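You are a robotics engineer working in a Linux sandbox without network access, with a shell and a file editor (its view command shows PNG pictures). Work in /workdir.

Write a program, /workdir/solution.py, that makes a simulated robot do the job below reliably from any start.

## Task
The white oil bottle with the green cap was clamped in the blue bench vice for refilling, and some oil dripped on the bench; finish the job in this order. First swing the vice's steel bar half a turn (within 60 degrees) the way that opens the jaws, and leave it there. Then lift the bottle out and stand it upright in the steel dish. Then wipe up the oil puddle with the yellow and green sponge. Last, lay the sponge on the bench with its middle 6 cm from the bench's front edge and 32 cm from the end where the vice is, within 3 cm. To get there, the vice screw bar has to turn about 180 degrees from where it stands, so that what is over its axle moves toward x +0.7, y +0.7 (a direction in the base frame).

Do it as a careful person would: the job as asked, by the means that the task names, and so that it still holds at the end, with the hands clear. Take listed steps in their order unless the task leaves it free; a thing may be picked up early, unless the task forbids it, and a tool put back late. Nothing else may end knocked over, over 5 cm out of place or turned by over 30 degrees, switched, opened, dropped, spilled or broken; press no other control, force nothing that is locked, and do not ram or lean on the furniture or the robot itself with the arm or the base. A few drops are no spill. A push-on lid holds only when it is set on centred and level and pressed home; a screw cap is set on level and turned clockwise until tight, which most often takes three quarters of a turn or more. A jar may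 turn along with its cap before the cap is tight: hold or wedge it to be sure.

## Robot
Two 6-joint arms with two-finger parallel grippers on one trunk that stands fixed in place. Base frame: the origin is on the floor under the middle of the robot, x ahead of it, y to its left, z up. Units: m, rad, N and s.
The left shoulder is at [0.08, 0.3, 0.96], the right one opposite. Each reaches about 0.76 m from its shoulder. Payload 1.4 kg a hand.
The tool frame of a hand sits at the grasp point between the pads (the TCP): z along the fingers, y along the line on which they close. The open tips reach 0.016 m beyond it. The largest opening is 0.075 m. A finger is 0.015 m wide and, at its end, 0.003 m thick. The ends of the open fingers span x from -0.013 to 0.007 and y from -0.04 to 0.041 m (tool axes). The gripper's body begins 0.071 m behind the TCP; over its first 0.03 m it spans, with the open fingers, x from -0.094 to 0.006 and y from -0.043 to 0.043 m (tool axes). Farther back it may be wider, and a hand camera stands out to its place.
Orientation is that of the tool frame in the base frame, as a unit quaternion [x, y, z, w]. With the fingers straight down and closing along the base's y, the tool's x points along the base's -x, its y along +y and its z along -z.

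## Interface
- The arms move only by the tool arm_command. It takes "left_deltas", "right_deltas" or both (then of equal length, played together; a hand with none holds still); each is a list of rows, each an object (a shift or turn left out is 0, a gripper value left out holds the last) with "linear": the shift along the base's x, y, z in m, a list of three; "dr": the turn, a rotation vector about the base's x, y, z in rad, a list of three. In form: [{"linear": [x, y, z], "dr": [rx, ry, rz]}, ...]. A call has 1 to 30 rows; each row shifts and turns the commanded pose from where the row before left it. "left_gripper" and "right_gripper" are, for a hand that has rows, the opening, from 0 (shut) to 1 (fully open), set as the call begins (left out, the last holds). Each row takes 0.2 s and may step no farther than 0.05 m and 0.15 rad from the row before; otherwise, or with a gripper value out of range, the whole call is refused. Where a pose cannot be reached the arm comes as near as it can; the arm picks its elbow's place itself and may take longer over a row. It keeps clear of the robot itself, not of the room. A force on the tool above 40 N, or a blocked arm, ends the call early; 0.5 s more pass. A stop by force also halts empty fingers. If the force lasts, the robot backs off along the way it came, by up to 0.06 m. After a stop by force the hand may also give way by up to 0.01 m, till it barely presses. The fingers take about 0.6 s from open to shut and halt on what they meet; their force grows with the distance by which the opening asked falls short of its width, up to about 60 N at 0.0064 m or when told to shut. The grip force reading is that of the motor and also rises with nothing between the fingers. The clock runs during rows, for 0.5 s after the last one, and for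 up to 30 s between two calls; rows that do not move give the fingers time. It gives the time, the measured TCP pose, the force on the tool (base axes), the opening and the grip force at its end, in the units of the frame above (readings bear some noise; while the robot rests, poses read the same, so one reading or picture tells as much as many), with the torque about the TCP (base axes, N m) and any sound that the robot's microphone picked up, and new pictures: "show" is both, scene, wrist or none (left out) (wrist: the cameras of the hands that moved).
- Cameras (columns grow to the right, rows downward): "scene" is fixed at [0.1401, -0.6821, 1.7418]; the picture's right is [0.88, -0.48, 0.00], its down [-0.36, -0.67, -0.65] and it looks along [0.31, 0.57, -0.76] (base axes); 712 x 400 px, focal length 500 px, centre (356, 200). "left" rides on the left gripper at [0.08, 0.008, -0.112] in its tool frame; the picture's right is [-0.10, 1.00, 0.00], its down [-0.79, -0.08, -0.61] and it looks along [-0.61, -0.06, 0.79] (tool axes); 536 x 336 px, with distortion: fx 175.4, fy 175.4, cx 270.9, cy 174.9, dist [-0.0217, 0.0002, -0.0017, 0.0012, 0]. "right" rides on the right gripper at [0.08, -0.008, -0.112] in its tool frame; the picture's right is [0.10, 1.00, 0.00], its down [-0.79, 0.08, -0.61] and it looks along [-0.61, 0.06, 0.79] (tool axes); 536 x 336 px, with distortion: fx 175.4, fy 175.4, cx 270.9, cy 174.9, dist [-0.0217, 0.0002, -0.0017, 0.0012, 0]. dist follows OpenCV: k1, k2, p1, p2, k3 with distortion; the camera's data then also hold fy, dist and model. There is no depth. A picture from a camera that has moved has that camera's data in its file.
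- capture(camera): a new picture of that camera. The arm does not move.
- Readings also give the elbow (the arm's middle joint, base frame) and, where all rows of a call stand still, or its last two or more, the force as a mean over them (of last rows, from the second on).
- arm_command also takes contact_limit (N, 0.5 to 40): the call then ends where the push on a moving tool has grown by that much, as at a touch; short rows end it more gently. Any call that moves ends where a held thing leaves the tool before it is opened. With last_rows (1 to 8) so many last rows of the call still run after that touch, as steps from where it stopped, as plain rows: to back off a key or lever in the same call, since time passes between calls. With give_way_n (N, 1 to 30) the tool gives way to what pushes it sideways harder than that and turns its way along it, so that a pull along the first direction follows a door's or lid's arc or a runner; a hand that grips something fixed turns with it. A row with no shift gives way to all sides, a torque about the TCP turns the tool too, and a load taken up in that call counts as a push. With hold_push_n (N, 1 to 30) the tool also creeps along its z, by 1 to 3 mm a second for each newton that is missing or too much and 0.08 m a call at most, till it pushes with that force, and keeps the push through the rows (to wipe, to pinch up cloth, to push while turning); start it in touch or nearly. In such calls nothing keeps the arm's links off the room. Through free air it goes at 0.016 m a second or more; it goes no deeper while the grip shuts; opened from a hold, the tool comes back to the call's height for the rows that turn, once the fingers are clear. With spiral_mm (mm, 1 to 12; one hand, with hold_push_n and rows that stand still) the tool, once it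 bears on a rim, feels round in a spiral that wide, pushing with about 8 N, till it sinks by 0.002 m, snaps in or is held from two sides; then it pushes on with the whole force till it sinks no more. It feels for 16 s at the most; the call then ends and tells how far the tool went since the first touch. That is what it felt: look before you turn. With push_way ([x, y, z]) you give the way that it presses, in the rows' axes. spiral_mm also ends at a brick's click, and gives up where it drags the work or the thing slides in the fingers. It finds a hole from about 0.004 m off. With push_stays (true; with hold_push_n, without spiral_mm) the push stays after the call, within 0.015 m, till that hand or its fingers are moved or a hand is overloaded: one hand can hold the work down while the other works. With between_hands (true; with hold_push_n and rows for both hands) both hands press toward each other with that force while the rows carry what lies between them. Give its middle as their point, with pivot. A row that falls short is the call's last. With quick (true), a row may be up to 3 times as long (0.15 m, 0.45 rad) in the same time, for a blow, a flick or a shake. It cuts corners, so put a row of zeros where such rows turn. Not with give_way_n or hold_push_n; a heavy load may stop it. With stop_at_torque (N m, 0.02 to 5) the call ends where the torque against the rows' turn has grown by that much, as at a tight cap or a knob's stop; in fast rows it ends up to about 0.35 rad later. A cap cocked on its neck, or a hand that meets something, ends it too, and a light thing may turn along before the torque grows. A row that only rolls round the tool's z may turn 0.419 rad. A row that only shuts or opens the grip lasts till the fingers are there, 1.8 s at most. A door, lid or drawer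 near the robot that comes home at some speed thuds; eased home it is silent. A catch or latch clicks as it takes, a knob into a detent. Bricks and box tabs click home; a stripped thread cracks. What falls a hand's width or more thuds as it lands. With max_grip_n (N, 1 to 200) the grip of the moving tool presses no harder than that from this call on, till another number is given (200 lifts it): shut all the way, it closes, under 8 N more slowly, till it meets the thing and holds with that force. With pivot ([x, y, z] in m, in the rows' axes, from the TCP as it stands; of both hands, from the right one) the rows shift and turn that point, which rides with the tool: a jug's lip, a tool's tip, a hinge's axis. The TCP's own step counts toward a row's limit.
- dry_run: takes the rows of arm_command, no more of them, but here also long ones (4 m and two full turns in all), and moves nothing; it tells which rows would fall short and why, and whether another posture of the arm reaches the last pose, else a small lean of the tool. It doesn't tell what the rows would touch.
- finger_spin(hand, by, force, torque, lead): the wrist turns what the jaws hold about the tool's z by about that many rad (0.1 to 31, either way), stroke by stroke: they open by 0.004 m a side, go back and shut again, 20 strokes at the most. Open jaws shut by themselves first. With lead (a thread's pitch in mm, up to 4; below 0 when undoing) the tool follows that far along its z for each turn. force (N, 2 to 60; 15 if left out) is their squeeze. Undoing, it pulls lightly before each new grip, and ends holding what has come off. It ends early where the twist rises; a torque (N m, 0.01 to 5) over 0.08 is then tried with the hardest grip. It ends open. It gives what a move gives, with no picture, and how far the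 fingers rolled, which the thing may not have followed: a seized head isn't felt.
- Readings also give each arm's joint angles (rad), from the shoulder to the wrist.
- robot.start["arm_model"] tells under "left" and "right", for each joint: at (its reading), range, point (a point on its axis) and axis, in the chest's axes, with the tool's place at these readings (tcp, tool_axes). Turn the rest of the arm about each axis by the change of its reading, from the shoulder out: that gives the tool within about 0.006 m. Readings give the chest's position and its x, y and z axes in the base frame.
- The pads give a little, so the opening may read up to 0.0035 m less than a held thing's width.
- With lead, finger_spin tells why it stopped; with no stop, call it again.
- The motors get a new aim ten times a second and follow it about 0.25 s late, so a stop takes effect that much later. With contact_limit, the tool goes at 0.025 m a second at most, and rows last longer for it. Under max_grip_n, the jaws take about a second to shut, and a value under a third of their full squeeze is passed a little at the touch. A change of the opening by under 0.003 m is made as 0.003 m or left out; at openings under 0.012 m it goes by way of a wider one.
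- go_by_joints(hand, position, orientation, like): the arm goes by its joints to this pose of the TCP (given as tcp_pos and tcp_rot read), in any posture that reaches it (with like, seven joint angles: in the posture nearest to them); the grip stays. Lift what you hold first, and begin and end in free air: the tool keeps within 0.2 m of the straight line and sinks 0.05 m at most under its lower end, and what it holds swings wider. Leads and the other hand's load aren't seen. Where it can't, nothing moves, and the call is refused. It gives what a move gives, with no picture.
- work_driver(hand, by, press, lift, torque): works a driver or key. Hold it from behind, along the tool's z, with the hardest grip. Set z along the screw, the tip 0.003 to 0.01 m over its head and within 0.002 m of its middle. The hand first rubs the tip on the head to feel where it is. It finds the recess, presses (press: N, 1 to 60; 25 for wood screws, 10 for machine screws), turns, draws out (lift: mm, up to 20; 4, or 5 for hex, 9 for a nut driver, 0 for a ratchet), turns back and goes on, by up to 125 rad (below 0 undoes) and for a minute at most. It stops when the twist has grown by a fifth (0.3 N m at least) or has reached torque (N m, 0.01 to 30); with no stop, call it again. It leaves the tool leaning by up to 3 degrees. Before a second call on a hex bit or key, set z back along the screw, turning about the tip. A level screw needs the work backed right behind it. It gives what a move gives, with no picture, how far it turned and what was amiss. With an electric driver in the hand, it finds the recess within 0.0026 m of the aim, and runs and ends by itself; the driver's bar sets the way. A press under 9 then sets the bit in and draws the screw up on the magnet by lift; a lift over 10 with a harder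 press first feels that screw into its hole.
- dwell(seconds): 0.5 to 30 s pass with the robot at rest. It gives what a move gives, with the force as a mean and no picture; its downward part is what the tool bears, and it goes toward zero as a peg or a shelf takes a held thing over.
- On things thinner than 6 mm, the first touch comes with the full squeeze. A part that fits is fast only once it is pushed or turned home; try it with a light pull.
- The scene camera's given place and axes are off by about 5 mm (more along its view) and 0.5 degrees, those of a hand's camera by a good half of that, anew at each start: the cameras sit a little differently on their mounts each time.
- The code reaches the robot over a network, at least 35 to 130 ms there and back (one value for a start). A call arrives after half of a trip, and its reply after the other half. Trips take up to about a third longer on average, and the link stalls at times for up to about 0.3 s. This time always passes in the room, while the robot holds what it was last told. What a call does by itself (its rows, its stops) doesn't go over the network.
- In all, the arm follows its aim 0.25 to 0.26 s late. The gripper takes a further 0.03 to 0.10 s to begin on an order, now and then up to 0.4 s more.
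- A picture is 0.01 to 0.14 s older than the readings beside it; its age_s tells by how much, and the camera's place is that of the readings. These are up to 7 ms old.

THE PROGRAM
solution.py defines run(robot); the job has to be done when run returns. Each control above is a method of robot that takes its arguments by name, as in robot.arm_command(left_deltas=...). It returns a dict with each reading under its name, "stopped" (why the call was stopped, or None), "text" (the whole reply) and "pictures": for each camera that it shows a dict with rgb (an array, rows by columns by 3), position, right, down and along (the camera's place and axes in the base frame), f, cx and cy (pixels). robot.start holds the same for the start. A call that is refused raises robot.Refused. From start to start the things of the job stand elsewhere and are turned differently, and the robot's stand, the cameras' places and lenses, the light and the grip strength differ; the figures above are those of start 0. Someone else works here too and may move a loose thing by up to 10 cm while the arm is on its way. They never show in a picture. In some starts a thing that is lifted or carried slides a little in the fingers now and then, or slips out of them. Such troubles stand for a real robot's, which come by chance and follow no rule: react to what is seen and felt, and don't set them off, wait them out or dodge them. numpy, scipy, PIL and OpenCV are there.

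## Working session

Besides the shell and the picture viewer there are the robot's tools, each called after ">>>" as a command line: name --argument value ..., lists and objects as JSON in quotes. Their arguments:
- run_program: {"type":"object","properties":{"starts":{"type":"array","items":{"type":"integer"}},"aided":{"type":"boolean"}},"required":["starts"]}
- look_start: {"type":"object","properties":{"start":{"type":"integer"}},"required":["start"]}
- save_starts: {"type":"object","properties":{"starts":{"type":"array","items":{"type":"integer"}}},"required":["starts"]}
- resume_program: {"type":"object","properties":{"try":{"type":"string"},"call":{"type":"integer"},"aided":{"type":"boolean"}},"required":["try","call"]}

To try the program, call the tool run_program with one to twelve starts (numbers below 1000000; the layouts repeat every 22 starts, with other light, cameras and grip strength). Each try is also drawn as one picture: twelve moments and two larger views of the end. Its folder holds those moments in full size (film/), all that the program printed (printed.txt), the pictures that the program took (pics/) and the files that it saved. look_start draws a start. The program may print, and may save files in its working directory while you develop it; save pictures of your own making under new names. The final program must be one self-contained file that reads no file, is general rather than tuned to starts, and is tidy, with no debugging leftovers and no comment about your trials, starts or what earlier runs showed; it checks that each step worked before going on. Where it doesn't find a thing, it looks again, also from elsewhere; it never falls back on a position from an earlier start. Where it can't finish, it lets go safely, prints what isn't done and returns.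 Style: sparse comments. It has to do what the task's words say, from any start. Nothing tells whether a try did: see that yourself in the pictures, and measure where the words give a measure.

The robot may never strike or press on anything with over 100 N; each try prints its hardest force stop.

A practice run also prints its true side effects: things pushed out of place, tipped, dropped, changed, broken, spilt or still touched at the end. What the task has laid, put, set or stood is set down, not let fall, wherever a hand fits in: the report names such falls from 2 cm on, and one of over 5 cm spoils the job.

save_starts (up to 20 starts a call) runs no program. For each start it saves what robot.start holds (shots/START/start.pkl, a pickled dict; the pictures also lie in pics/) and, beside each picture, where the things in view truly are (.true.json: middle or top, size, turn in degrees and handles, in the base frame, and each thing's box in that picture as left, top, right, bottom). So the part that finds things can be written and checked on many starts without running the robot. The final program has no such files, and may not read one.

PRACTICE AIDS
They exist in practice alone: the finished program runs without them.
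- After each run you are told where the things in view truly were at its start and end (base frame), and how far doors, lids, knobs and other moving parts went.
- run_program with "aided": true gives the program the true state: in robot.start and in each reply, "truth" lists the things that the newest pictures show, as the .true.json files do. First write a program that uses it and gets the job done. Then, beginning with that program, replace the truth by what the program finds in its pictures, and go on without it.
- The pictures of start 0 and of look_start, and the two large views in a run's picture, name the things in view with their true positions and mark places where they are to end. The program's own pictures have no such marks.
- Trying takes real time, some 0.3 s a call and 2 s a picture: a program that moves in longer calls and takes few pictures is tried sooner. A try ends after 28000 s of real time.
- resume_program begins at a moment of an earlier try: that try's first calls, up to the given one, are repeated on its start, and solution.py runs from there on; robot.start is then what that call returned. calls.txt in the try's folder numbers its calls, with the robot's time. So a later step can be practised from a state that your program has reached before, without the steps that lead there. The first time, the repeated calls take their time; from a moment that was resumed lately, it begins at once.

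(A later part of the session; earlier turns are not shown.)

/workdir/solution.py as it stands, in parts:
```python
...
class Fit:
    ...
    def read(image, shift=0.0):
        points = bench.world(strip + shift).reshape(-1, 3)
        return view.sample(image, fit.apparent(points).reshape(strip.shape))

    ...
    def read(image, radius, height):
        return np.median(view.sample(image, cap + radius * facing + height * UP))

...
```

View /workdir/runs/031_start72/film.png

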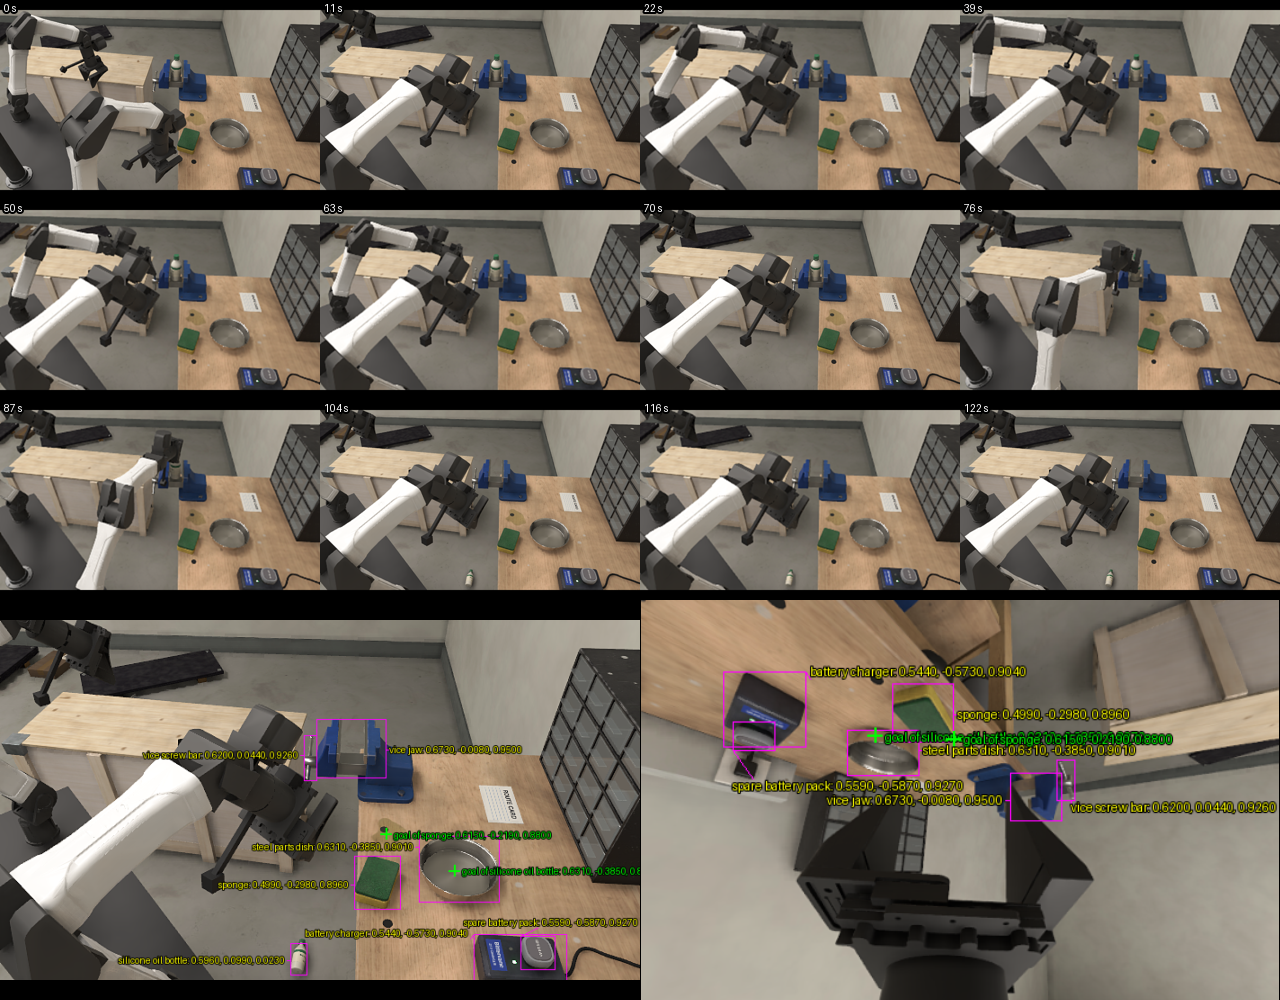

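```bash
cd /workdir && for s in 72 73 76; do d=runs/031_start$s; echo == $d; grep -A24 -m1 "gripped 0.02" $d/log.txt | grep -v "cap fit\|lift \[" | sed 's/  */ /g; s/\[ /[/g; s/true \[nan.*//; s/nan nan//; s/err \[nan.*//' | cut -c1-150; done; cat tmp/mont.py; ls runs/031_start76/pics | grep png | tr '\n' ' '; ls runs/031_start72/pics | grep png | tr '\n' ' '
```

```text
== runs/031_start72
[66 86] gripped 0.022 31.800 [-0.7 -0.3 -11. ]
[67 87] . right [0.694 -0.017 1.078] lead [1.5 2.1 10.9] gap 0.0223 gf 31.600 F [-8.1, -3.1, -3.5]
[68 87] slide -4.853 
[69 90] . right [0.695 -0.015 1.101] lead [-2.2 -1. 27.9] gap 0.0223 gf 31.300 F [5.1, 2.6, -0.8]
[70 90] slide -4.867 
[71 92] . right [0.687 -0.021 1.138] lead [-2.7 -2.8 29.5] gap 0.0223 gf 30.900 F [12.6, 5.1, 0.8]
[72 92] slide -4.938 
[73 93] . right [0.684 -0.024 1.164] lead [-3.4 -5. 28.1] gap 0.0223 gf 31.900 F [6.3, 3.0, -1.1]
[74 93] slide -4.824 
[75 93] route right 19 clear 0.027 
[76 96] NEWKEYS {'stopped in row 6 (right hand)': 'the held thing left the tool; the commanded pose is now the measured one'}
[76 96] STOPPED stopped in row 6 (right hand): the held thing left the tool; the commanded pose is now the measured one
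[76 96] SLIPPED [0.64 -0.075 1.181] 0.005
[77 96] SOUND heard thud, thud, thud, thud
[77 96] NEWKEYS {'heard': 'thud, thud, thud, thud'}
[77 96] . right [0.64 -0.074 1.176] lead [-0.3 -1. 0.2] gap 0.0000 gf 23.700 F [4.2, 1.3, 2.6]
== runs/031_start73
[66 87] gripped 0.022 29.900 [0.7 0.5 -5.2]
[67 89] . right [0.664 0.013 1.061] lead [1.9 1.7 13.3] gap 0.0220 gf 30.200 F [-9.7, -5.0, -4.6]
[68 89] slide -8.382 
[69 91] NEWKEYS {'stopped in row 4 (right hand)': 'the held thing left the tool; the commanded pose is now the measured one'}
[69 91] STOPPED stopped in row 4 (right hand): the held thing left the tool; the commanded pose is now the measured one
[69 91] SLIPPED [0.667 0.014 1.089] 0.000
[70 92] . right [0.667 0.014 1.087] lead [0. 0.2 -2.5] gap 0.0000 gf 40.100 F [3.5, 1.6, 1.7]
[71 94] . right [0.667 0.014 1.086] lead [0. 0.2 -2.3] gap 0.0749 gf 0.000 F [1.5, 0.6, 1.4]
[72 96] . right [0.616 -0.013 1.106] lead [-1.8 -1.8 7. ] gap 0.0749 gf 0.000 F [6.6, 4.4, 1.1]
[73 96] route right 19 clear 0.046 
[74 100] . right [0.325 -0.37 1.102] lead [-2.3 -0.4 -1.8] gap 0.0749 gf 0.000 F [-0.6, 0.4, -2.0]
[75 100] find_bottle [0.66 0.028 1.061] 0.938
[75 100] bottle [0.66 0.028 1.061] err [ nan] nan
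[76 100] dish [0.595 -0.317 0.88 ] err [ nan]
[77 100] route right 18 clear 0.049 
[78 105] . right [0.592 -0.023 1.11 ] lead [2.4 2.1 0. ] gap 0.0749 gf 0.000 F [-4.5, -2.7, -1.2]
[79 106] . right [0.592 -0.023 1.11 ] lead [2.4 2.1 0. ] gap 0.0749 gf 0.100 F [-3.0, -1.9, -0.7]
[80 106] bottle plan right 6.000 -0.204 strain 0 clear [0.017 0.041]
[81 108] . right [0.624 -0.004 1.107] lead [0.7 2.6 -4.6] gap 0.0749 gf 0.100 F [-10.7, -4.7, -2.8]
[82 108] bottle plan right 6.000 -0.198 strain 0 clear [0.019 0.04 ]
[83 110] . right [0.64 0.006 1.058] lead [2.4 2.5 -2.7] gap 0.0749 gf 0.000 F [-7.8, -4.5, 0.2]
== runs/031_start76
[66 89] gripped 0.022 32.500 [1.2 0.2 -5.6]
[67 90] . right [0.67 0.014 1.045] lead [2. 0.5 14.6] gap 0.0223 gf 32.100 F [2.1, 1.4, -0.2]
[68 90] slide -7.310 
[69 93] . right [0.673 0.014 1.085] lead [0.7 -0.1 17.6] gap 0.0216 gf 30.200 F [-7.1, -2.3, -3.6]
[70 93] slide 20.186 
[71 94] . right [0.673 0.014 1.069] lead [-0.6 -0.3 22.6] gap 0.0216 gf 29.600 F [-0.2, 0.1, -2.1]
[72 95] . right [0.673 0.014 1.069] lead [-1.6 -0.2 27.6] gap 0.0216 gf 29.900 F [1.4, -0.2, -3.0]
[73 96] . right [0.672 0.014 1.077] lead [-1.2 -0. 25.2] gap 0.0216 gf 30.000 F [4.8, 1.8, -0.9]
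[74 97] . right [0.672 0.014 1.076] lead [-1. 0.1 20.5] gap 0.0216 gf 29.900 F [6.8, 3.5, 0.5]
[75 98] . right [0.671 0.014 1.072] lead [-0.4 -0.1 19.5] gap 0.0216 gf 29.800 F [4.7, 2.2, 0.3]
[76 99] . right [0.672 0.014 1.07 ] lead [-0.2 0. 17.5] gap 0.0216 gf 30.000 F [5.5, 2.7, 0.8]
[77 100] . right [0.672 0.013 1.068] lead [0. 0.4 13.8] gap 0.0216 gf 29.400 F [3.4, 1.4, 0.8]
[78 101] . right [0.671 0.014 1.066] lead [0.8 0.4 11.5] gap 0.0216 gf 29.900 F [3.4, 1.9, 1.1]
[79 102] . right [0.672 0.014 1.065] lead [0.9 -0.1 6.7] gap 0.0216 gf 29.400 F [4.7, 2.5, 1.6]
[80 103] . right [0.672 0.014 1.065] lead [0.6 -0.2 1.9] gap 0.0216 gf 29.400 F [0.3, 0.4, 1.4]
[81 104] . right [0.672 0.015 1.064] lead [0.7 -1.2 -2.4] gap 0.0216 gf 29.600 F [-2.4, -1.4, 0.8]
[82 105] . right [0.672 0.014 1.065] lead [0.3 -1.3 -7.6] gap 0.0216 gf 30.000 F [1.2, 1.0, 0.4]
[83 106] . right [0.672 0.014 1.064] lead [-0. -1.4 -12.4] gap 0.0216 gf 29.400 F [-3.9, -1.2, 0.6]
[84 108] . right [0.673 0.013 1.064] lead [-0.6 -1. -17.2] gap 0.0216 gf 29.400 F [-5.7, -1.3, 0.4]
[85 109] . right [0.671 0.012 1.064] lead [1.3 0.3 -5.2] gap 0.0216 gf 34.300 F [-6.7, -2.3, -1.7]
[86 110] . right [0.671 0.012 1.064] lead [1.1 0.7 -4.4] gap 0.0747 gf 0.100 F [-7.0, -3.3, -1.4]
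import sys,pickle,numpy as np,cv2
d=sys.argv[1]; P=pickle.load(open(d+'/pics.pkl','rb'))
sel=[int(a) for a in sys.argv[2:]] or [i for i,p in enumerate(P) if p[0]!='scene']
ims=[]
for i in sel:
    cam,tag,p=P[i][:3]; im=p['rgb'][:,:,::-1].copy()
    if cam!='scene': im=im[::-1,::-1].copy()
    im=cv2.resize(im,(712,446),interpolation=cv2.INTER_CUBIC)
    cv2.putText(im,f'{i} {tag}',(5,25),0,0.7,(0,255,255),2); ims.append(im)
if len(ims)%2: ims.append(ims[0]*0)
cv2.imwrite('/workdir/tmp/v.png',np.vstack([np.hstack(ims[i:i+2]) for i in range(0,len(ims),2)]))
000_left.png 000_right.png 000_scene.png 008_scene.png 011_left.png 034_left.png 062_left.png 066_scene.png 067_scene.png 072_right.png 074_right.png 083_right.png 085_right.png 109_scene.png 110_scene.png 114_right.png 117_right.png 125_right.png 127_right.png 129_right.png 132_right.png 137_scene.png 138_right.png 154_scene.png 155_scene.png 156_scene.png 157_scene.png 160_right.png 163_scene.png 167_right.png 169_right.png 203_scene.png 206_left.png 223_scene.png 000_left.png 000_right.png 000_scene.png 008_scene.png 011_left.png 035_left.png 061_left.png 065_scene.png 066_scene.png 071_right.png 073_right.png 082_right.png 084_right.png 086_right.png 089_right.png 098_scene.png 101_right.png 107_right.png 113_right.png 
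```

```bash
cd /workdir && python3 - <<'EOF'
import cv2,numpy as np
fs=['031_start76/pics/074','031_start76/pics/083','031_start76/pics/085','031_start76/pics/127','031_start72/pics/082','031_start72/pics/089']
ims=[]
for f in fs:
    im=cv2.imread('runs/%s_right.png'%f)[::-1,::-1]
    im=cv2.resize(im[60:260,150:390],None,fx=2,fy=2,interpolation=cv2.INTER_CUBIC)
    cv2.putText(im,f[4:],(5,20),0,0.6,(0,255,255),2); ims.append(im)
cv2.imwrite('tmp/v.png',np.vstack([np.hstack(ims[:3]),np.hstack(ims[3:])]))
EOF
```

```text
(no output)
```

View /workdir/tmp/v.png

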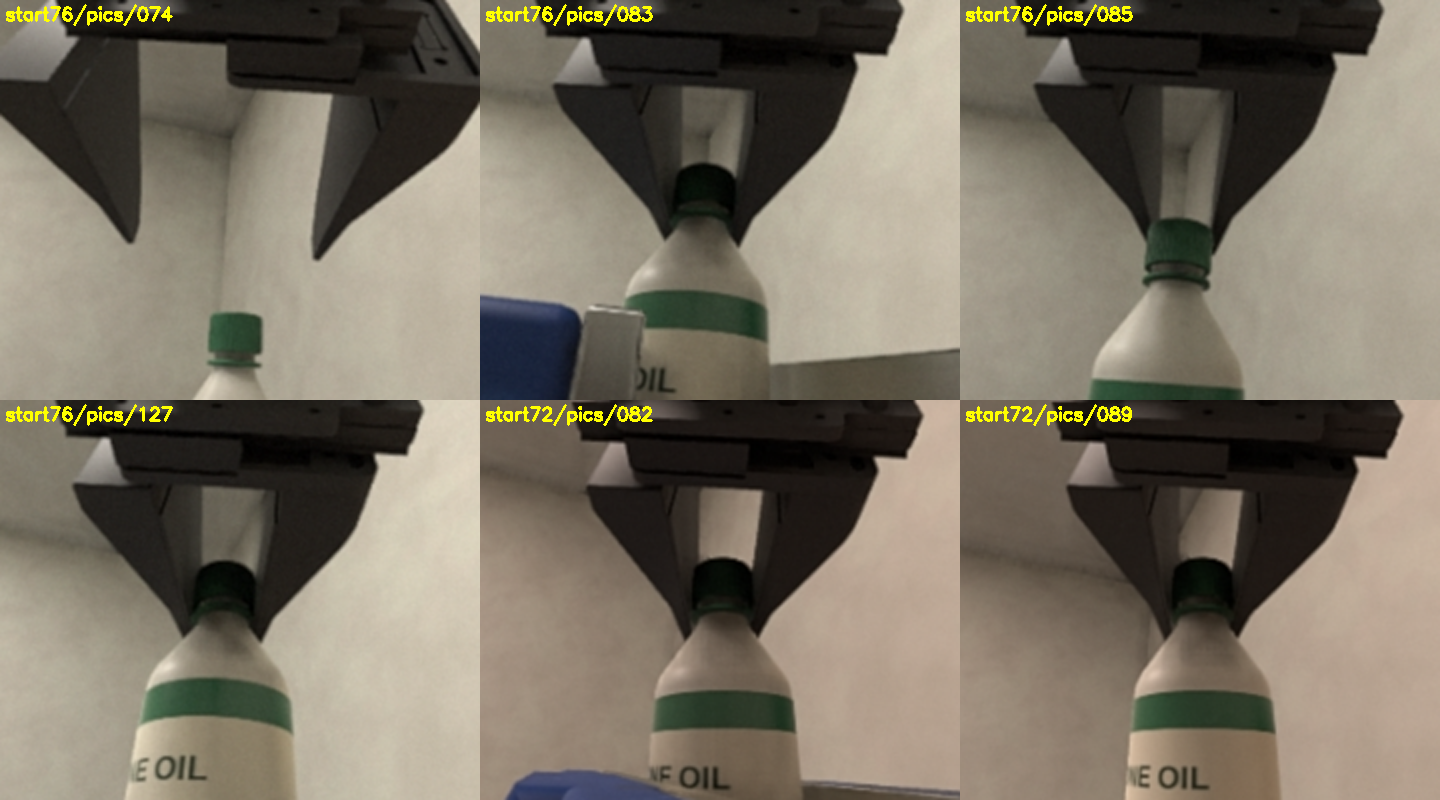

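```bash
cd /workdir && grep -A70 "sponge plan" runs/031_start71/log.txt | grep -v "route" | sed 's/  */ /g; s/\[ /[/g; s/err \[nan.*//; s/ nan$//; s/ F \[.*//' | awk 'NR<22 || /wipe/' | cut -c1-120 | head -48; ls runs/031_start71/pics | grep png | tail -17 | tr '\n' ' '
```

```text
[100 121] sponge plan right 56.000 40.627
[102 124] . right [0.437 -0.311 0.966] lead [2.8 2.1 -4. ] gap 0.0747 gf 0.100
[103 125] . right [0.437 -0.311 0.966] lead [2.8 2.2 -3.9] gap 0.0747 gf 0.100
[104 125] sponge fit [-7.2 8.8 1.5] [-5.5 2.8 5.1] 0.900 1.000 mount 2.000 
[105 127] . right [0.447 -0.285 0.936] lead [1.2 -0.3 -5.3] gap 0.0747 gf 0.000
[106 127] . right [0.446 -0.286 0.933] lead [0.9 -1.4 -4. ] gap 0.0747 gf 0.100
[107 128] . right [0.446 -0.287 0.933] lead [0.8 -1.6 -2.7] gap 0.0747 gf 0.000
[108 128] sponge fit [-4. -1.2 0.8] [-3.6 2.6 5.2] 0.907 1.000 mount 2.000 
[109 129] . right [0.448 -0.286 0.929] lead [0.4 0.2 -5.6] gap 0.0747 gf 0.100
[110 130] . right [0.45 -0.282 0.92 ] lead [0.6 0.2 -6. ] gap 0.0747 gf 0.100
[111 130] . right [0.452 -0.279 0.913] lead [1.6 -0.1 -6.4] gap 0.0747 gf 0.200
[112 131] . right [0.454 -0.277 0.907] lead [3.1 0.3 -7.9] gap 0.0747 gf 0.200
[113 132] . right [0.46 -0.272 0.898] lead [1.1 -0.8 -6.6] gap 0.0747 gf 0.100
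[113 132] at sponge [-1.1 -0.6 2.3]
[114 137] . right [0.461 -0.274 0.895] lead [-0.3 1. -3.7] gap 0.0257 gf 9.000
[114 137] gripped 0.026 9.000
[115 138] . right [0.458 -0.275 0.928] lead [2.8 0.3 7. ] gap 0.0257 gf 8.900
[117 142] . right [0.589 -0.124 0.941] lead [2.8 0.5 -2. ] gap 0.0257 gf 9.200
[118 143] . right [0.593 -0.124 0.912] lead [1.3 0.9 -7.1] gap 0.0257 gf 8.700
[119 144] . right [0.592 -0.123 0.908] lead [0.7 0.2 -8.5] gap 0.0257 gf 9.300
[120 145] . right [0.593 -0.122 0.894] lead [-1.2 -0.9 -11.8] gap 0.0257 gf 9.700
[120 145] wipe [2. 1. -5.] 0.026
[121 148] wipe [9. 24. -9.] 0.026
[122 150] wipe [9. 11. -9.] 0.026
[123 150] wipe [3. -9. -8.] 0.026
[124 152] wipe [8. -12. -8.] 0.026
[125 153] wipe [2. -9. -8.] 0.026
[126 154] wipe [1. -6. -8.] 0.026
[127 156] wipe [-12. -13. -7.] 0.026
[128 158] wipe [-8. -2. -7.] 0.026
[129 159] wipe [-3. 3. -8.] 0.026
[130 160] wipe [7. 13. -9.] 0.026
[131 161] wipe [6. 9. -8.] 0.026
[132 162] wipe [5. 6. -8.] 0.026
[133 164] wipe [-4. 14. -8.] 0.026
[134 165] wipe [-4. 3. -8.] 0.026
094_right.png 109_scene.png 110_scene.png 111_scene.png 112_scene.png 115_right.png 119_scene.png 123_right.png 128_right.png 163_scene.png 166_left.png 187_scene.png 190_right.png 195_right.png 201_right.png 206_right.png 212_right.png 
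```

```bash
cd /workdir && python3 - <<'EOF'
import cv2,numpy as np
fs=['128_right','163_scene','166_left','187_scene','190_right']
ims=[]
for f in fs:
    im=cv2.imread('runs/031_start71/pics/%s.png'%f)
    if 'scene' not in f: im=cv2.resize(im[::-1,::-1],(536,336))
    else: im=cv2.resize(im[100:324,230:587],(536,336),interpolation=cv2.INTER_CUBIC)
    cv2.putText(im,f,(5,20),0,0.6,(0,255,255),2); ims.append(im)
import glob
fl=sorted(glob.glob('runs/031_start71/film/*.png')); print(fl)
im=cv2.imread(fl[8]); print(im.shape); ims.append(cv2.resize(im[100:324,230:587],(536,336),interpolation=cv2.INTER_CUBIC))
cv2.imwrite('tmp/v.png',np.vstack([np.hstack(ims[:3]),np.hstack(ims[3:])]))
EOF
grep -h "gripped 0.0[23]. [0-9]*\.[0-9]*$" runs/0[23]*/log.txt | awk '{print $4}' | sort | uniq -c
```

```text
['runs/031_start71/film/00_0s.png', 'runs/031_start71/film/01_21s.png', 'runs/031_start71/film/02_44s.png', 'runs/031_start71/film/03_61s.png', 'runs/031_start71/film/04_74s.png', 'runs/031_start71/film/05_97s.png', 'runs/031_start71/film/06_113s.png', 'runs/031_start71/film/07_121s.png', 'runs/031_start71/film/08_144s.png', 'runs/031_start71/film/09_173s.png', 'runs/031_start71/film/10_205s.png', 'runs/031_start71/film/11_236s.png']
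(400, 640, 3)
      1 0.026
      1 0.030
      7 0.032
      4 0.033
      7 0.034
     14 0.035
     13 0.036
      5 0.037
      1 0.039
```

View /workdir/tmp/v.png

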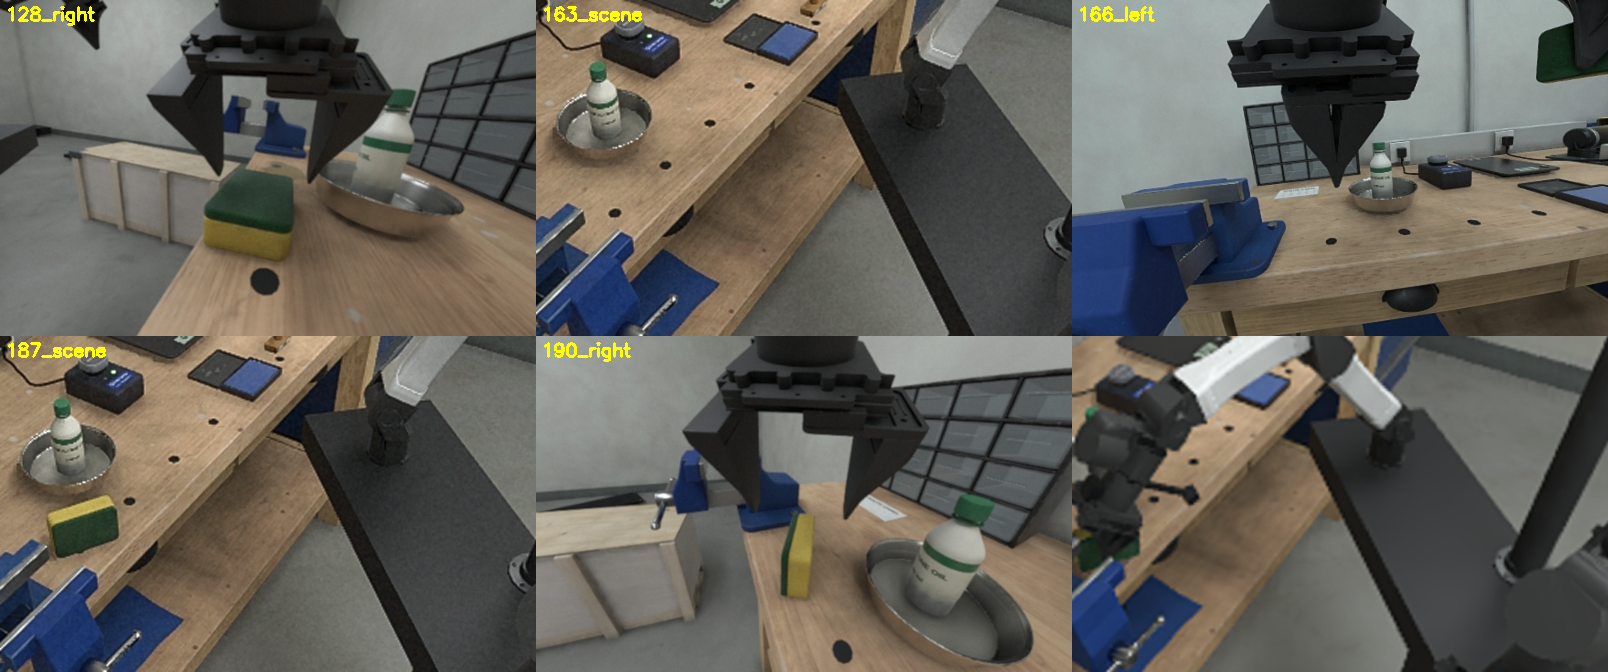

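```bash
cd /workdir && sed -n 126,137p runs/031_start71/calls.txt | cut -c1-200; grep -A8 "gripped 0.028" runs/018_start65/log.txt | cut -c1-150; grep "laid\|\] sponge \[" runs/018_start65/log.txt; cp solution.py tmp/solution_031.py
cat > tmp/grip_test.py <<'EOF'
import numpy as np
FORCE, OPEN, DZ = %s, %s, %s
def run(robot):
    still=[{"linear":[0,0,0]}]*3
    if DZ: robot.arm_command(right_deltas=[{"linear":[0,0,DZ/2]}]*2+still)
    r=robot.arm_command(right_deltas=still,right_gripper=OPEN,max_grip_n=FORCE,show="wrist")
    print(r["right_finger_gap"],r["right_grip_force"],r["right_tcp_pos"],[ (t["centre"],t.get("tilt")) for t in r["truth"] if t["name"]=="sponge"])
    r=robot.arm_command(right_deltas=[{"linear":[0,0,0.01]}]*4+still,show="wrist")
    print(r["right_finger_gap"],r["right_grip_force"],r["right_tcp_pos"],[ (t["centre"],t.get("tilt")) for t in r["truth"] if t["name"]=="sponge"])
EOF
python3 -c "open('solution.py','w').write(open('tmp/grip_test.py').read()%(15,0,0))"
```

```text
126 153.7 s arm_command
127 156.5 s arm_command
128 157.6 s arm_command
129 158.6 s arm_command
130 159.7 s arm_command
131 160.7 s arm_command
132 161.6 s arm_command
133 164.2 s arm_command
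134 165.2 s arm_command
135 167.1 s arm_command
136 167.2 s dry_run
137 173.0 s arm_command
[101 161] gripped 0.028 9.900
[102 162]       . right [ 0.482 -0.351  0.956] lead [ 2.1 -0.7  5.1] gap 0.0265 gf 9.400 F [-5.6, 0.4, -3.1]
[102 162] route right 18 clear 0.024
[103 169]       . right [ 0.628 -0.095  0.957] lead [ 3.6  0.3 -1.8] gap 0.0265 gf 9.000 F [-9.7, -4.3, -2.4]
[104 170]       . right [ 0.636 -0.092  0.929] lead [-1.3 -2.1 -7.2] gap 0.0265 gf 9.700 F [8.6, 3.5, 3.4]
[105 171]       . right [ 0.635 -0.094  0.928] lead [ -5.3  -3.4 -11.3] gap 0.0266 gf 10.200 F [7.7, 3.4, 3.5]
[106 172]       . right [ 0.634 -0.094  0.927] lead [ -8.4  -4.4 -14.9] gap 0.0266 gf 9.800 F [5.7, 1.2, 3.9]
[107 173]       . right [ 0.634 -0.093  0.925] lead [-11.7  -5.7 -23.6] gap 0.0266 gf 10.000 F [7.8, 2.4, 6.3]
[107 173]    wipe [3. 1. 9.] 0.027 [ 0.627 -0.103  0.898]
[5 12] survey [0.72  0.027 0.88 ] -135.116 front -0.007 dish [ 0.646 -0.306  0.88 ] sponge [ 0.479 -0.357  0.88 ]
[83 137] sponge [ 0.479 -0.358  0.88 ] err [-7.4  2.  27.2]
[145 255] sponge [ 0.621 -0.154  0.88 ] err [ 6.2  0.9 10.6]
[145 255] laid [ 0.5 -7.3  0. ]
```

>>> resume_program --try "031_start71" --call 113 --aided true

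```text
start 71: the program ran to its end; ended at 139 s after 2 calls; force stops 0; side effects: sponge is still touched; sponge was laid on the spill, not wiped over it; picture: runs/032_start71/film.png
truly, at the start (base frame, m): vice screw bar middle [0.587, 0.078, 0.926], turned to 2880.0 degrees (shut 0.0, open 200.0); silicone oil bottle middle [0.658, 0.014, 1.004], turned -135.0 degrees; steel parts dish middle [0.587, -0.332, 0.901], turned -135.0 degrees; sponge middle [0.453, -0.279, 0.896]; side bench top top [0.366, -0.748, 0.88], turned -135.0 degrees; ink pad middle [0.265, -0.548, 0.888], turned -135.0 degrees; battery charger middle [0.509, -0.537, 0.904], turned -135.0 degrees; spare battery pack middle [0.523, -0.552, 0.927], turned -135.0 degrees; left side bench drawer middle [0.623, -0.379, 0.741], slid to 0.0 (shut 0.0, open 0.385); rubber stamp middle [0.156, -0.636, 0.919], turned -135.0 degrees; vice jaw middle [0.64, 0.025, 0.95], slid to 0.048 (shut 0.0, open 0.08); lid middle [0.658, 0.014, 1.061], turned -135.0 degrees; parts scale middle [0.389, -0.742, 0.889], turned -135.0 degrees
truly, at the end (base frame, m): vice screw bar middle [0.585, 0.08, 0.926], turned to 3053.1 degrees (shut 0.0, open 200.0); silicone oil bottle middle [0.586, -0.331, 0.955], turned -167.0 degrees; steel parts dish middle [0.587, -0.332, 0.901], turned -135.0 degrees; sponge middle [0.458, -0.275, 0.942]; lid middle [0.586, -0.331, 1.012], turned -167.0 degrees; battery charger middle [0.509, -0.537, 0.904], turned -135.0 degrees; left side bench drawer middle [0.623, -0.379, 0.741], slid to 0.0 (shut 0.0, open 0.385); spare battery pack middle [0.523, -0.552, 0.927], turned -135.0 degrees; ink pad middle [0.265, -0.548, 0.888], turned -135.0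 degrees; vice jaw middle [0.638, 0.027, 0.95], slid to 0.0509 (shut 0.0, open 0.08); battery charger cord middle [0.632, -0.625, 0.886]; route card middle [0.849, -0.283, 0.881], turned -135.0 degrees
truly, parts that move: vice screw bar turns from 0 (shut) to 200 (open) degrees: 2880 at the start, 2880 to 3053.1 on the way, 3053.1 at the end; left side bench drawer slides from 0 (shut) to 385 (open) mm: 0 at the start, 0 to 0 on the way, 0 at the end; vice jaw slides from 0 (shut) to 80 (open) mm: 48 at the start, 48 to 50.9 on the way, 50.9 at the end; second right small parts cabinet drawer slides from 0 (shut) to 125 (open) mm: 0 at the start, 0 to 0 on the way, 0 at the end; top right small parts cabinet drawer slides from 0 (shut) to 125 (open) mm: 0 at the start, 0 to 0 on the way, 0 at the end; third right small parts cabinet drawer slides from 0 (shut) to 125 (open) mm: 0 at the start, 0 to 0 on the way, 0 at the end; second third small parts cabinet drawer slides from 0 (shut) to 125 (open) mm: 0 at the start, 0 to 0 on the way, 0 at the end; bottom right small parts cabinet drawer slides from 0 (shut) to 125 (open) mm: 0 at the start, 0 to 0 on the way, 0 at the end
0.0257 9.4 [0.4611, -0.2744, 0.8946] [([0.461, -0.276, 0.913], None)]
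0.0257 9.4 [0.4582, -0.2737, 0.9246] [([0.458, -0.275, 0.942], None)]
```

```bash
cd /workdir && cat > solution.py <<'EOF'
import numpy as np, cv2
def run(robot):
    still=[{"linear":[0,0,0]}]*4
    ims=[]
    for gap in (0.06,0.054,0.05,0.046,0.042,0.038,0.034):
        r=robot.arm_command(right_deltas=still,right_gripper=gap/0.075,max_grip_n=200,show="wrist")
        print(gap, r["right_finger_gap"],r["right_grip_force"],[t["centre"] for t in r["truth"] if t["name"]=="sponge"])
        ims.append(cv2.resize(r["pictures"]["right"]["rgb"][::-1,::-1,::-1][80:260,170:370],None,fx=2,fy=2))
    cv2.imwrite("steps.png",np.vstack([np.hstack(ims[:4]),np.hstack(ims[4:]+[ims[0]*0])]))
EOF
```

```text
(no output)
```

>>> resume_program --try "031_start71" --call 113 --aided true

```text
start 71: the program ran to its end; ended at 142 s after 7 calls; force stops 0; side effects: sponge is still touched; sponge was laid on the spill, not wiped over it; picture: runs/033_start71/film.png
truly, at the start (base frame, m): vice screw bar middle [0.587, 0.078, 0.926], turned to 2880.0 degrees (shut 0.0, open 200.0); silicone oil bottle middle [0.658, 0.014, 1.004], turned -135.0 degrees; steel parts dish middle [0.587, -0.332, 0.901], turned -135.0 degrees; sponge middle [0.453, -0.279, 0.896]; side bench top top [0.366, -0.748, 0.88], turned -135.0 degrees; ink pad middle [0.265, -0.548, 0.888], turned -135.0 degrees; battery charger middle [0.509, -0.537, 0.904], turned -135.0 degrees; spare battery pack middle [0.523, -0.552, 0.927], turned -135.0 degrees; left side bench drawer middle [0.623, -0.379, 0.741], slid to 0.0 (shut 0.0, open 0.385); rubber stamp middle [0.156, -0.636, 0.919], turned -135.0 degrees; vice jaw middle [0.64, 0.025, 0.95], slid to 0.048 (shut 0.0,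 open 0.08); lid middle [0.658, 0.014, 1.061], turned -135.0 degrees; parts scale middle [0.389, -0.742, 0.889], turned -135.0 degrees
truly, at the end (base frame, m): vice screw bar middle [0.585, 0.08, 0.926], turned to 3053.1 degrees (shut 0.0, open 200.0); silicone oil bottle middle [0.586, -0.331, 0.955], turned -167.0 degrees; steel parts dish middle [0.587, -0.332, 0.901], turned -135.0 degrees; sponge middle [0.461, -0.275, 0.913]; side bench top top [0.366, -0.748, 0.88], turned -135.0 degrees; lid middle [0.586, -0.331, 1.012], turned -167.0 degrees; left side bench drawer middle [0.623, -0.379, 0.741], slid to 0.0 (shut 0.0, open 0.385); battery charger middle [0.509, -0.537, 0.904], turned -135.0 degrees; spare battery pack middle [0.523, -0.552, 0.927], turned -135.0 degrees; ink pad middle [0.265, -0.548, 0.888], turned -135.0 degrees; vice jaw middle [0.638, 0.027, 0.95], slid to 0.0509 (shut 0.0, open 0.08); route card middle [0.849, -0.283, 0.881], turned -135.0 degrees; battery charger cord middle [0.632, -0.625, 0.886]
truly, parts that move: vice screw bar turns from 0 (shut) to 200 (open) degrees: 2880 at the start, 2880 to 3053.1 on the way, 3053.1 at the end; left side bench drawer slides from 0 (shut) to 385 (open) mm: 0 at the start, 0 to 0 on the way, 0 at the end; vice jaw slides from 0 (shut) to 80 (open) mm: 48 at the start, 48 to 50.9 on the way, 50.9 at the end
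0.06 0.0597 0.1 [[0.453, -0.268, 0.913]]
0.054 0.0537 0.0 [[0.454, -0.268, 0.913]]
0.05 0.0497 0.0 [[0.455, -0.269, 0.913]]
0.046 0.0458 0.1 [[0.457, -0.272, 0.913]]
0.042 0.0417 0.1 [[0.458, -0.273, 0.913]]
0.038 0.0377 0.0 [[0.459, -0.274, 0.913]]
0.034 0.0337 0.0 [[0.461, -0.275, 0.913]]
```

View /workdir/runs/033_start71/steps.png

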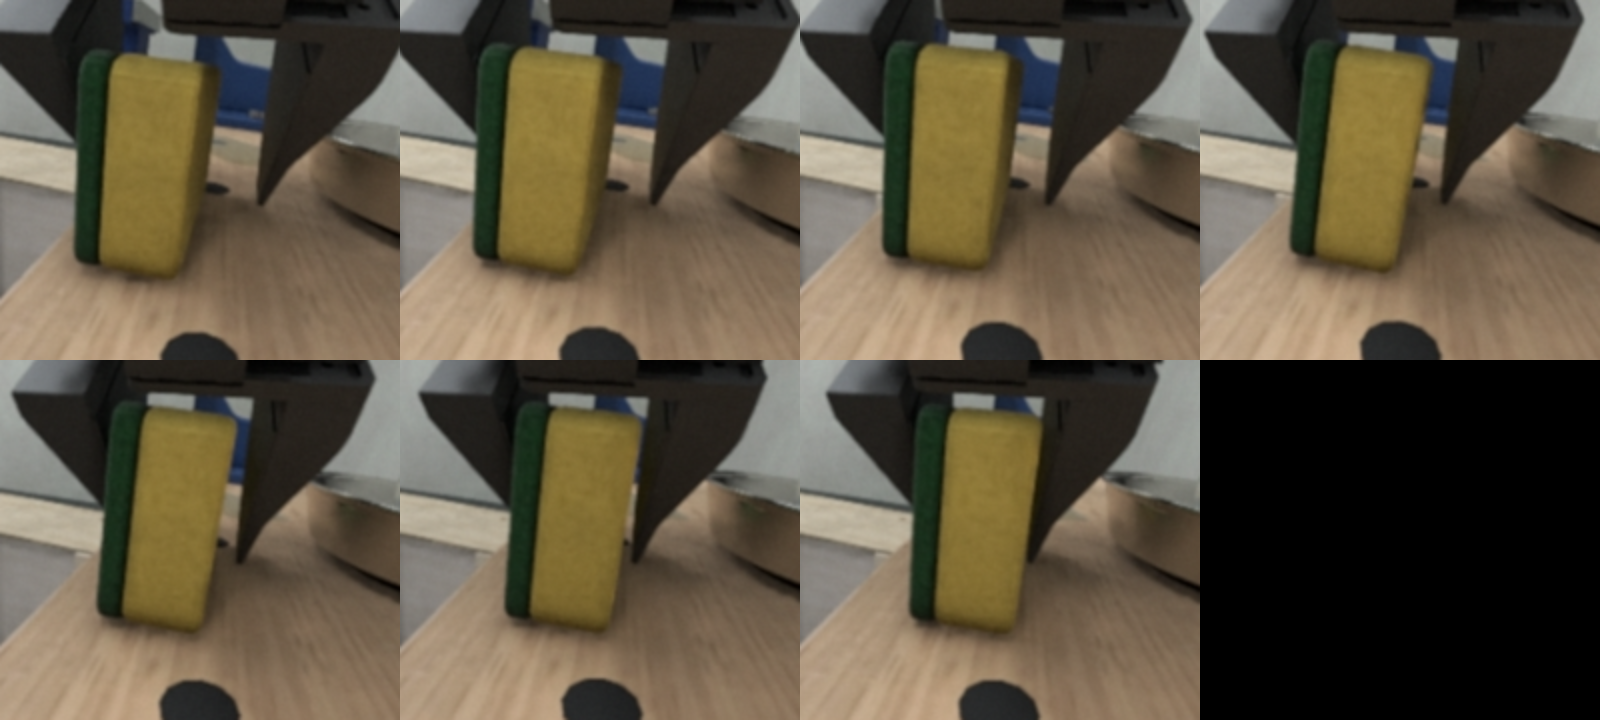

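```bash
cd /workdir && cat > solution.py <<'EOF'
import numpy as np, cv2
def run(robot):
    aims=np.array([[.446+.0008,-.287-.0016,.933-.0027],[.448+.0004,-.286+.0002,.929-.0056],[.45+.0006,-.282+.0002,.92-.006],[.452+.0016,-.279-.0001,.913-.0064],[.454+.0031,-.277+.0003,.907-.0079],[.46+.0011,-.272-.0008,.898-.0066]])
    ims=[]
    def show(r):
        print(r["right_tcp_pos"],r["right_tcp_rot"],[(t["centre"],t.get("turn")) for t in r["truth"] if t["name"]=="sponge"])
        ims.append(cv2.resize(r["pictures"]["right"]["rgb"][::-1,::-1,::-1][80:280,170:370],None,fx=2,fy=2,interpolation=cv2.INTER_CUBIC))
    show(robot.arm_command(right_deltas=[{"linear":[0,0,0]}],show="wrist"))
    for d in np.diff(aims,axis=0):
        show(robot.arm_command(right_deltas=[{"linear":d.tolist()}],show="wrist"))
    cv2.imwrite("steps.png",np.vstack([np.hstack(ims[:3]),np.hstack(ims[3:])]))
EOF
```

```text
(no output)
```

>>> resume_program --try "031_start71" --call 108 --aided true

```text
start 71: the program ran to its end; ended at 133 s after 6 calls; force stops 0; side effects: sponge was laid on the spill, not wiped over it; picture: runs/034_start71/film.png
truly, at the start (base frame, m): vice screw bar middle [0.587, 0.078, 0.926], turned to 2880.0 degrees (shut 0.0, open 200.0); silicone oil bottle middle [0.658, 0.014, 1.004], turned -135.0 degrees; steel parts dish middle [0.587, -0.332, 0.901], turned -135.0 degrees; sponge middle [0.453, -0.279, 0.896]; side bench top top [0.366, -0.748, 0.88], turned -135.0 degrees; ink pad middle [0.265, -0.548, 0.888], turned -135.0 degrees; battery charger middle [0.509, -0.537, 0.904], turned -135.0 degrees; spare battery pack middle [0.523, -0.552, 0.927], turned -135.0 degrees; left side bench drawer middle [0.623, -0.379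, 0.741], slid to 0.0 (shut 0.0, open 0.385); rubber stamp middle [0.156, -0.636, 0.919], turned -135.0 degrees; vice jaw middle [0.64, 0.025, 0.95], slid to 0.048 (shut 0.0, open 0.08); lid middle [0.658, 0.014, 1.061], turned -135.0 degrees; parts scale middle [0.389, -0.742, 0.889], turned -135.0 degrees
truly, at the end (base frame, m): vice screw bar middle [0.585, 0.08, 0.926], turned to 3053.1 degrees (shut 0.0, open 200.0); silicone oil bottle middle [0.586, -0.331, 0.955], turned -167.0 degrees; steel parts dish middle [0.587, -0.332, 0.901], turned -135.0 degrees; sponge middle [0.452, -0.266, 0.913]; lid middle [0.586, -0.331, 1.012], turned -167.0 degrees; left side bench drawer middle [0.623, -0.379, 0.741], slid to 0.0 (shut 0.0, open 0.385); battery charger middle [0.509, -0.537, 0.904], turned -135.0 degrees; spare battery pack middle [0.523, -0.552, 0.927], turned -135.0 degrees; ink pad middle [0.265, -0.548, 0.888], turned -135.0 degrees; vice jaw middle [0.638, 0.027, 0.95], slid to 0.0509 (shut 0.0, open 0.08); route card middle [0.849, -0.283, 0.881], turned -135.0 degrees; battery charger cord middle [0.632, -0.625, 0.886]
truly, parts that move: vice screw bar turns from 0 (shut) to 200 (open) degrees: 2880 at the start, 2880 to 3053.1 on the way, 3053.1 at the end; left side bench drawer slides from 0 (shut) to 385 (open) mm: 0 at the start, 0 to 0 on the way, 0 at the end; vice jaw slides from 0 (shut) to 80 (open) mm: 48 at the start, 48 to 50.9 on the way, 50.9 at the end; second right small parts cabinet drawer slides from 0 (shut) to 125 (open) mm: 0 at the start, 0 to 0 on the way, 0 at the end; top right small parts cabinet drawer slides from 0 (shut) to 125 (open) mm: 0 at the start, 0 to 0 on the way, 0 at the end; third right small parts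 cabinet drawer slides from 0 (shut) to 125 (open) mm: 0 at the start, 0 to 0 on the way, 0 at the end; second third small parts cabinet drawer slides from 0 (shut) to 125 (open) mm: 0 at the start, 0 to 0 on the way, 0 at the end; bottom right small parts cabinet drawer slides from 0 (shut) to 125 (open) mm: 0 at the start, 0 to 0 on the way, 0 at the end
[0.4458, -0.2875, 0.9329] [-0.353, 0.889, 0.108, 0.272] [([0.453, -0.279, 0.896], None)]
[0.4487, -0.2861, 0.9289] [-0.353, 0.888, 0.107, 0.275] [([0.453, -0.279, 0.896], None)]
[0.4502, -0.2833, 0.9194] [-0.352, 0.889, 0.108, 0.273] [([0.452, -0.278, 0.897], None)]
[0.4515, -0.2801, 0.9129] [-0.35, 0.89, 0.11, 0.272] [([0.452, -0.277, 0.899], None)]
[0.4535, -0.2767, 0.9071] [-0.348, 0.891, 0.112, 0.269] [([0.451, -0.274, 0.902], None)]
[0.4595, -0.2719, 0.8964] [-0.349, 0.89, 0.111, 0.271] [([0.452, -0.267, 0.913], None)]
```

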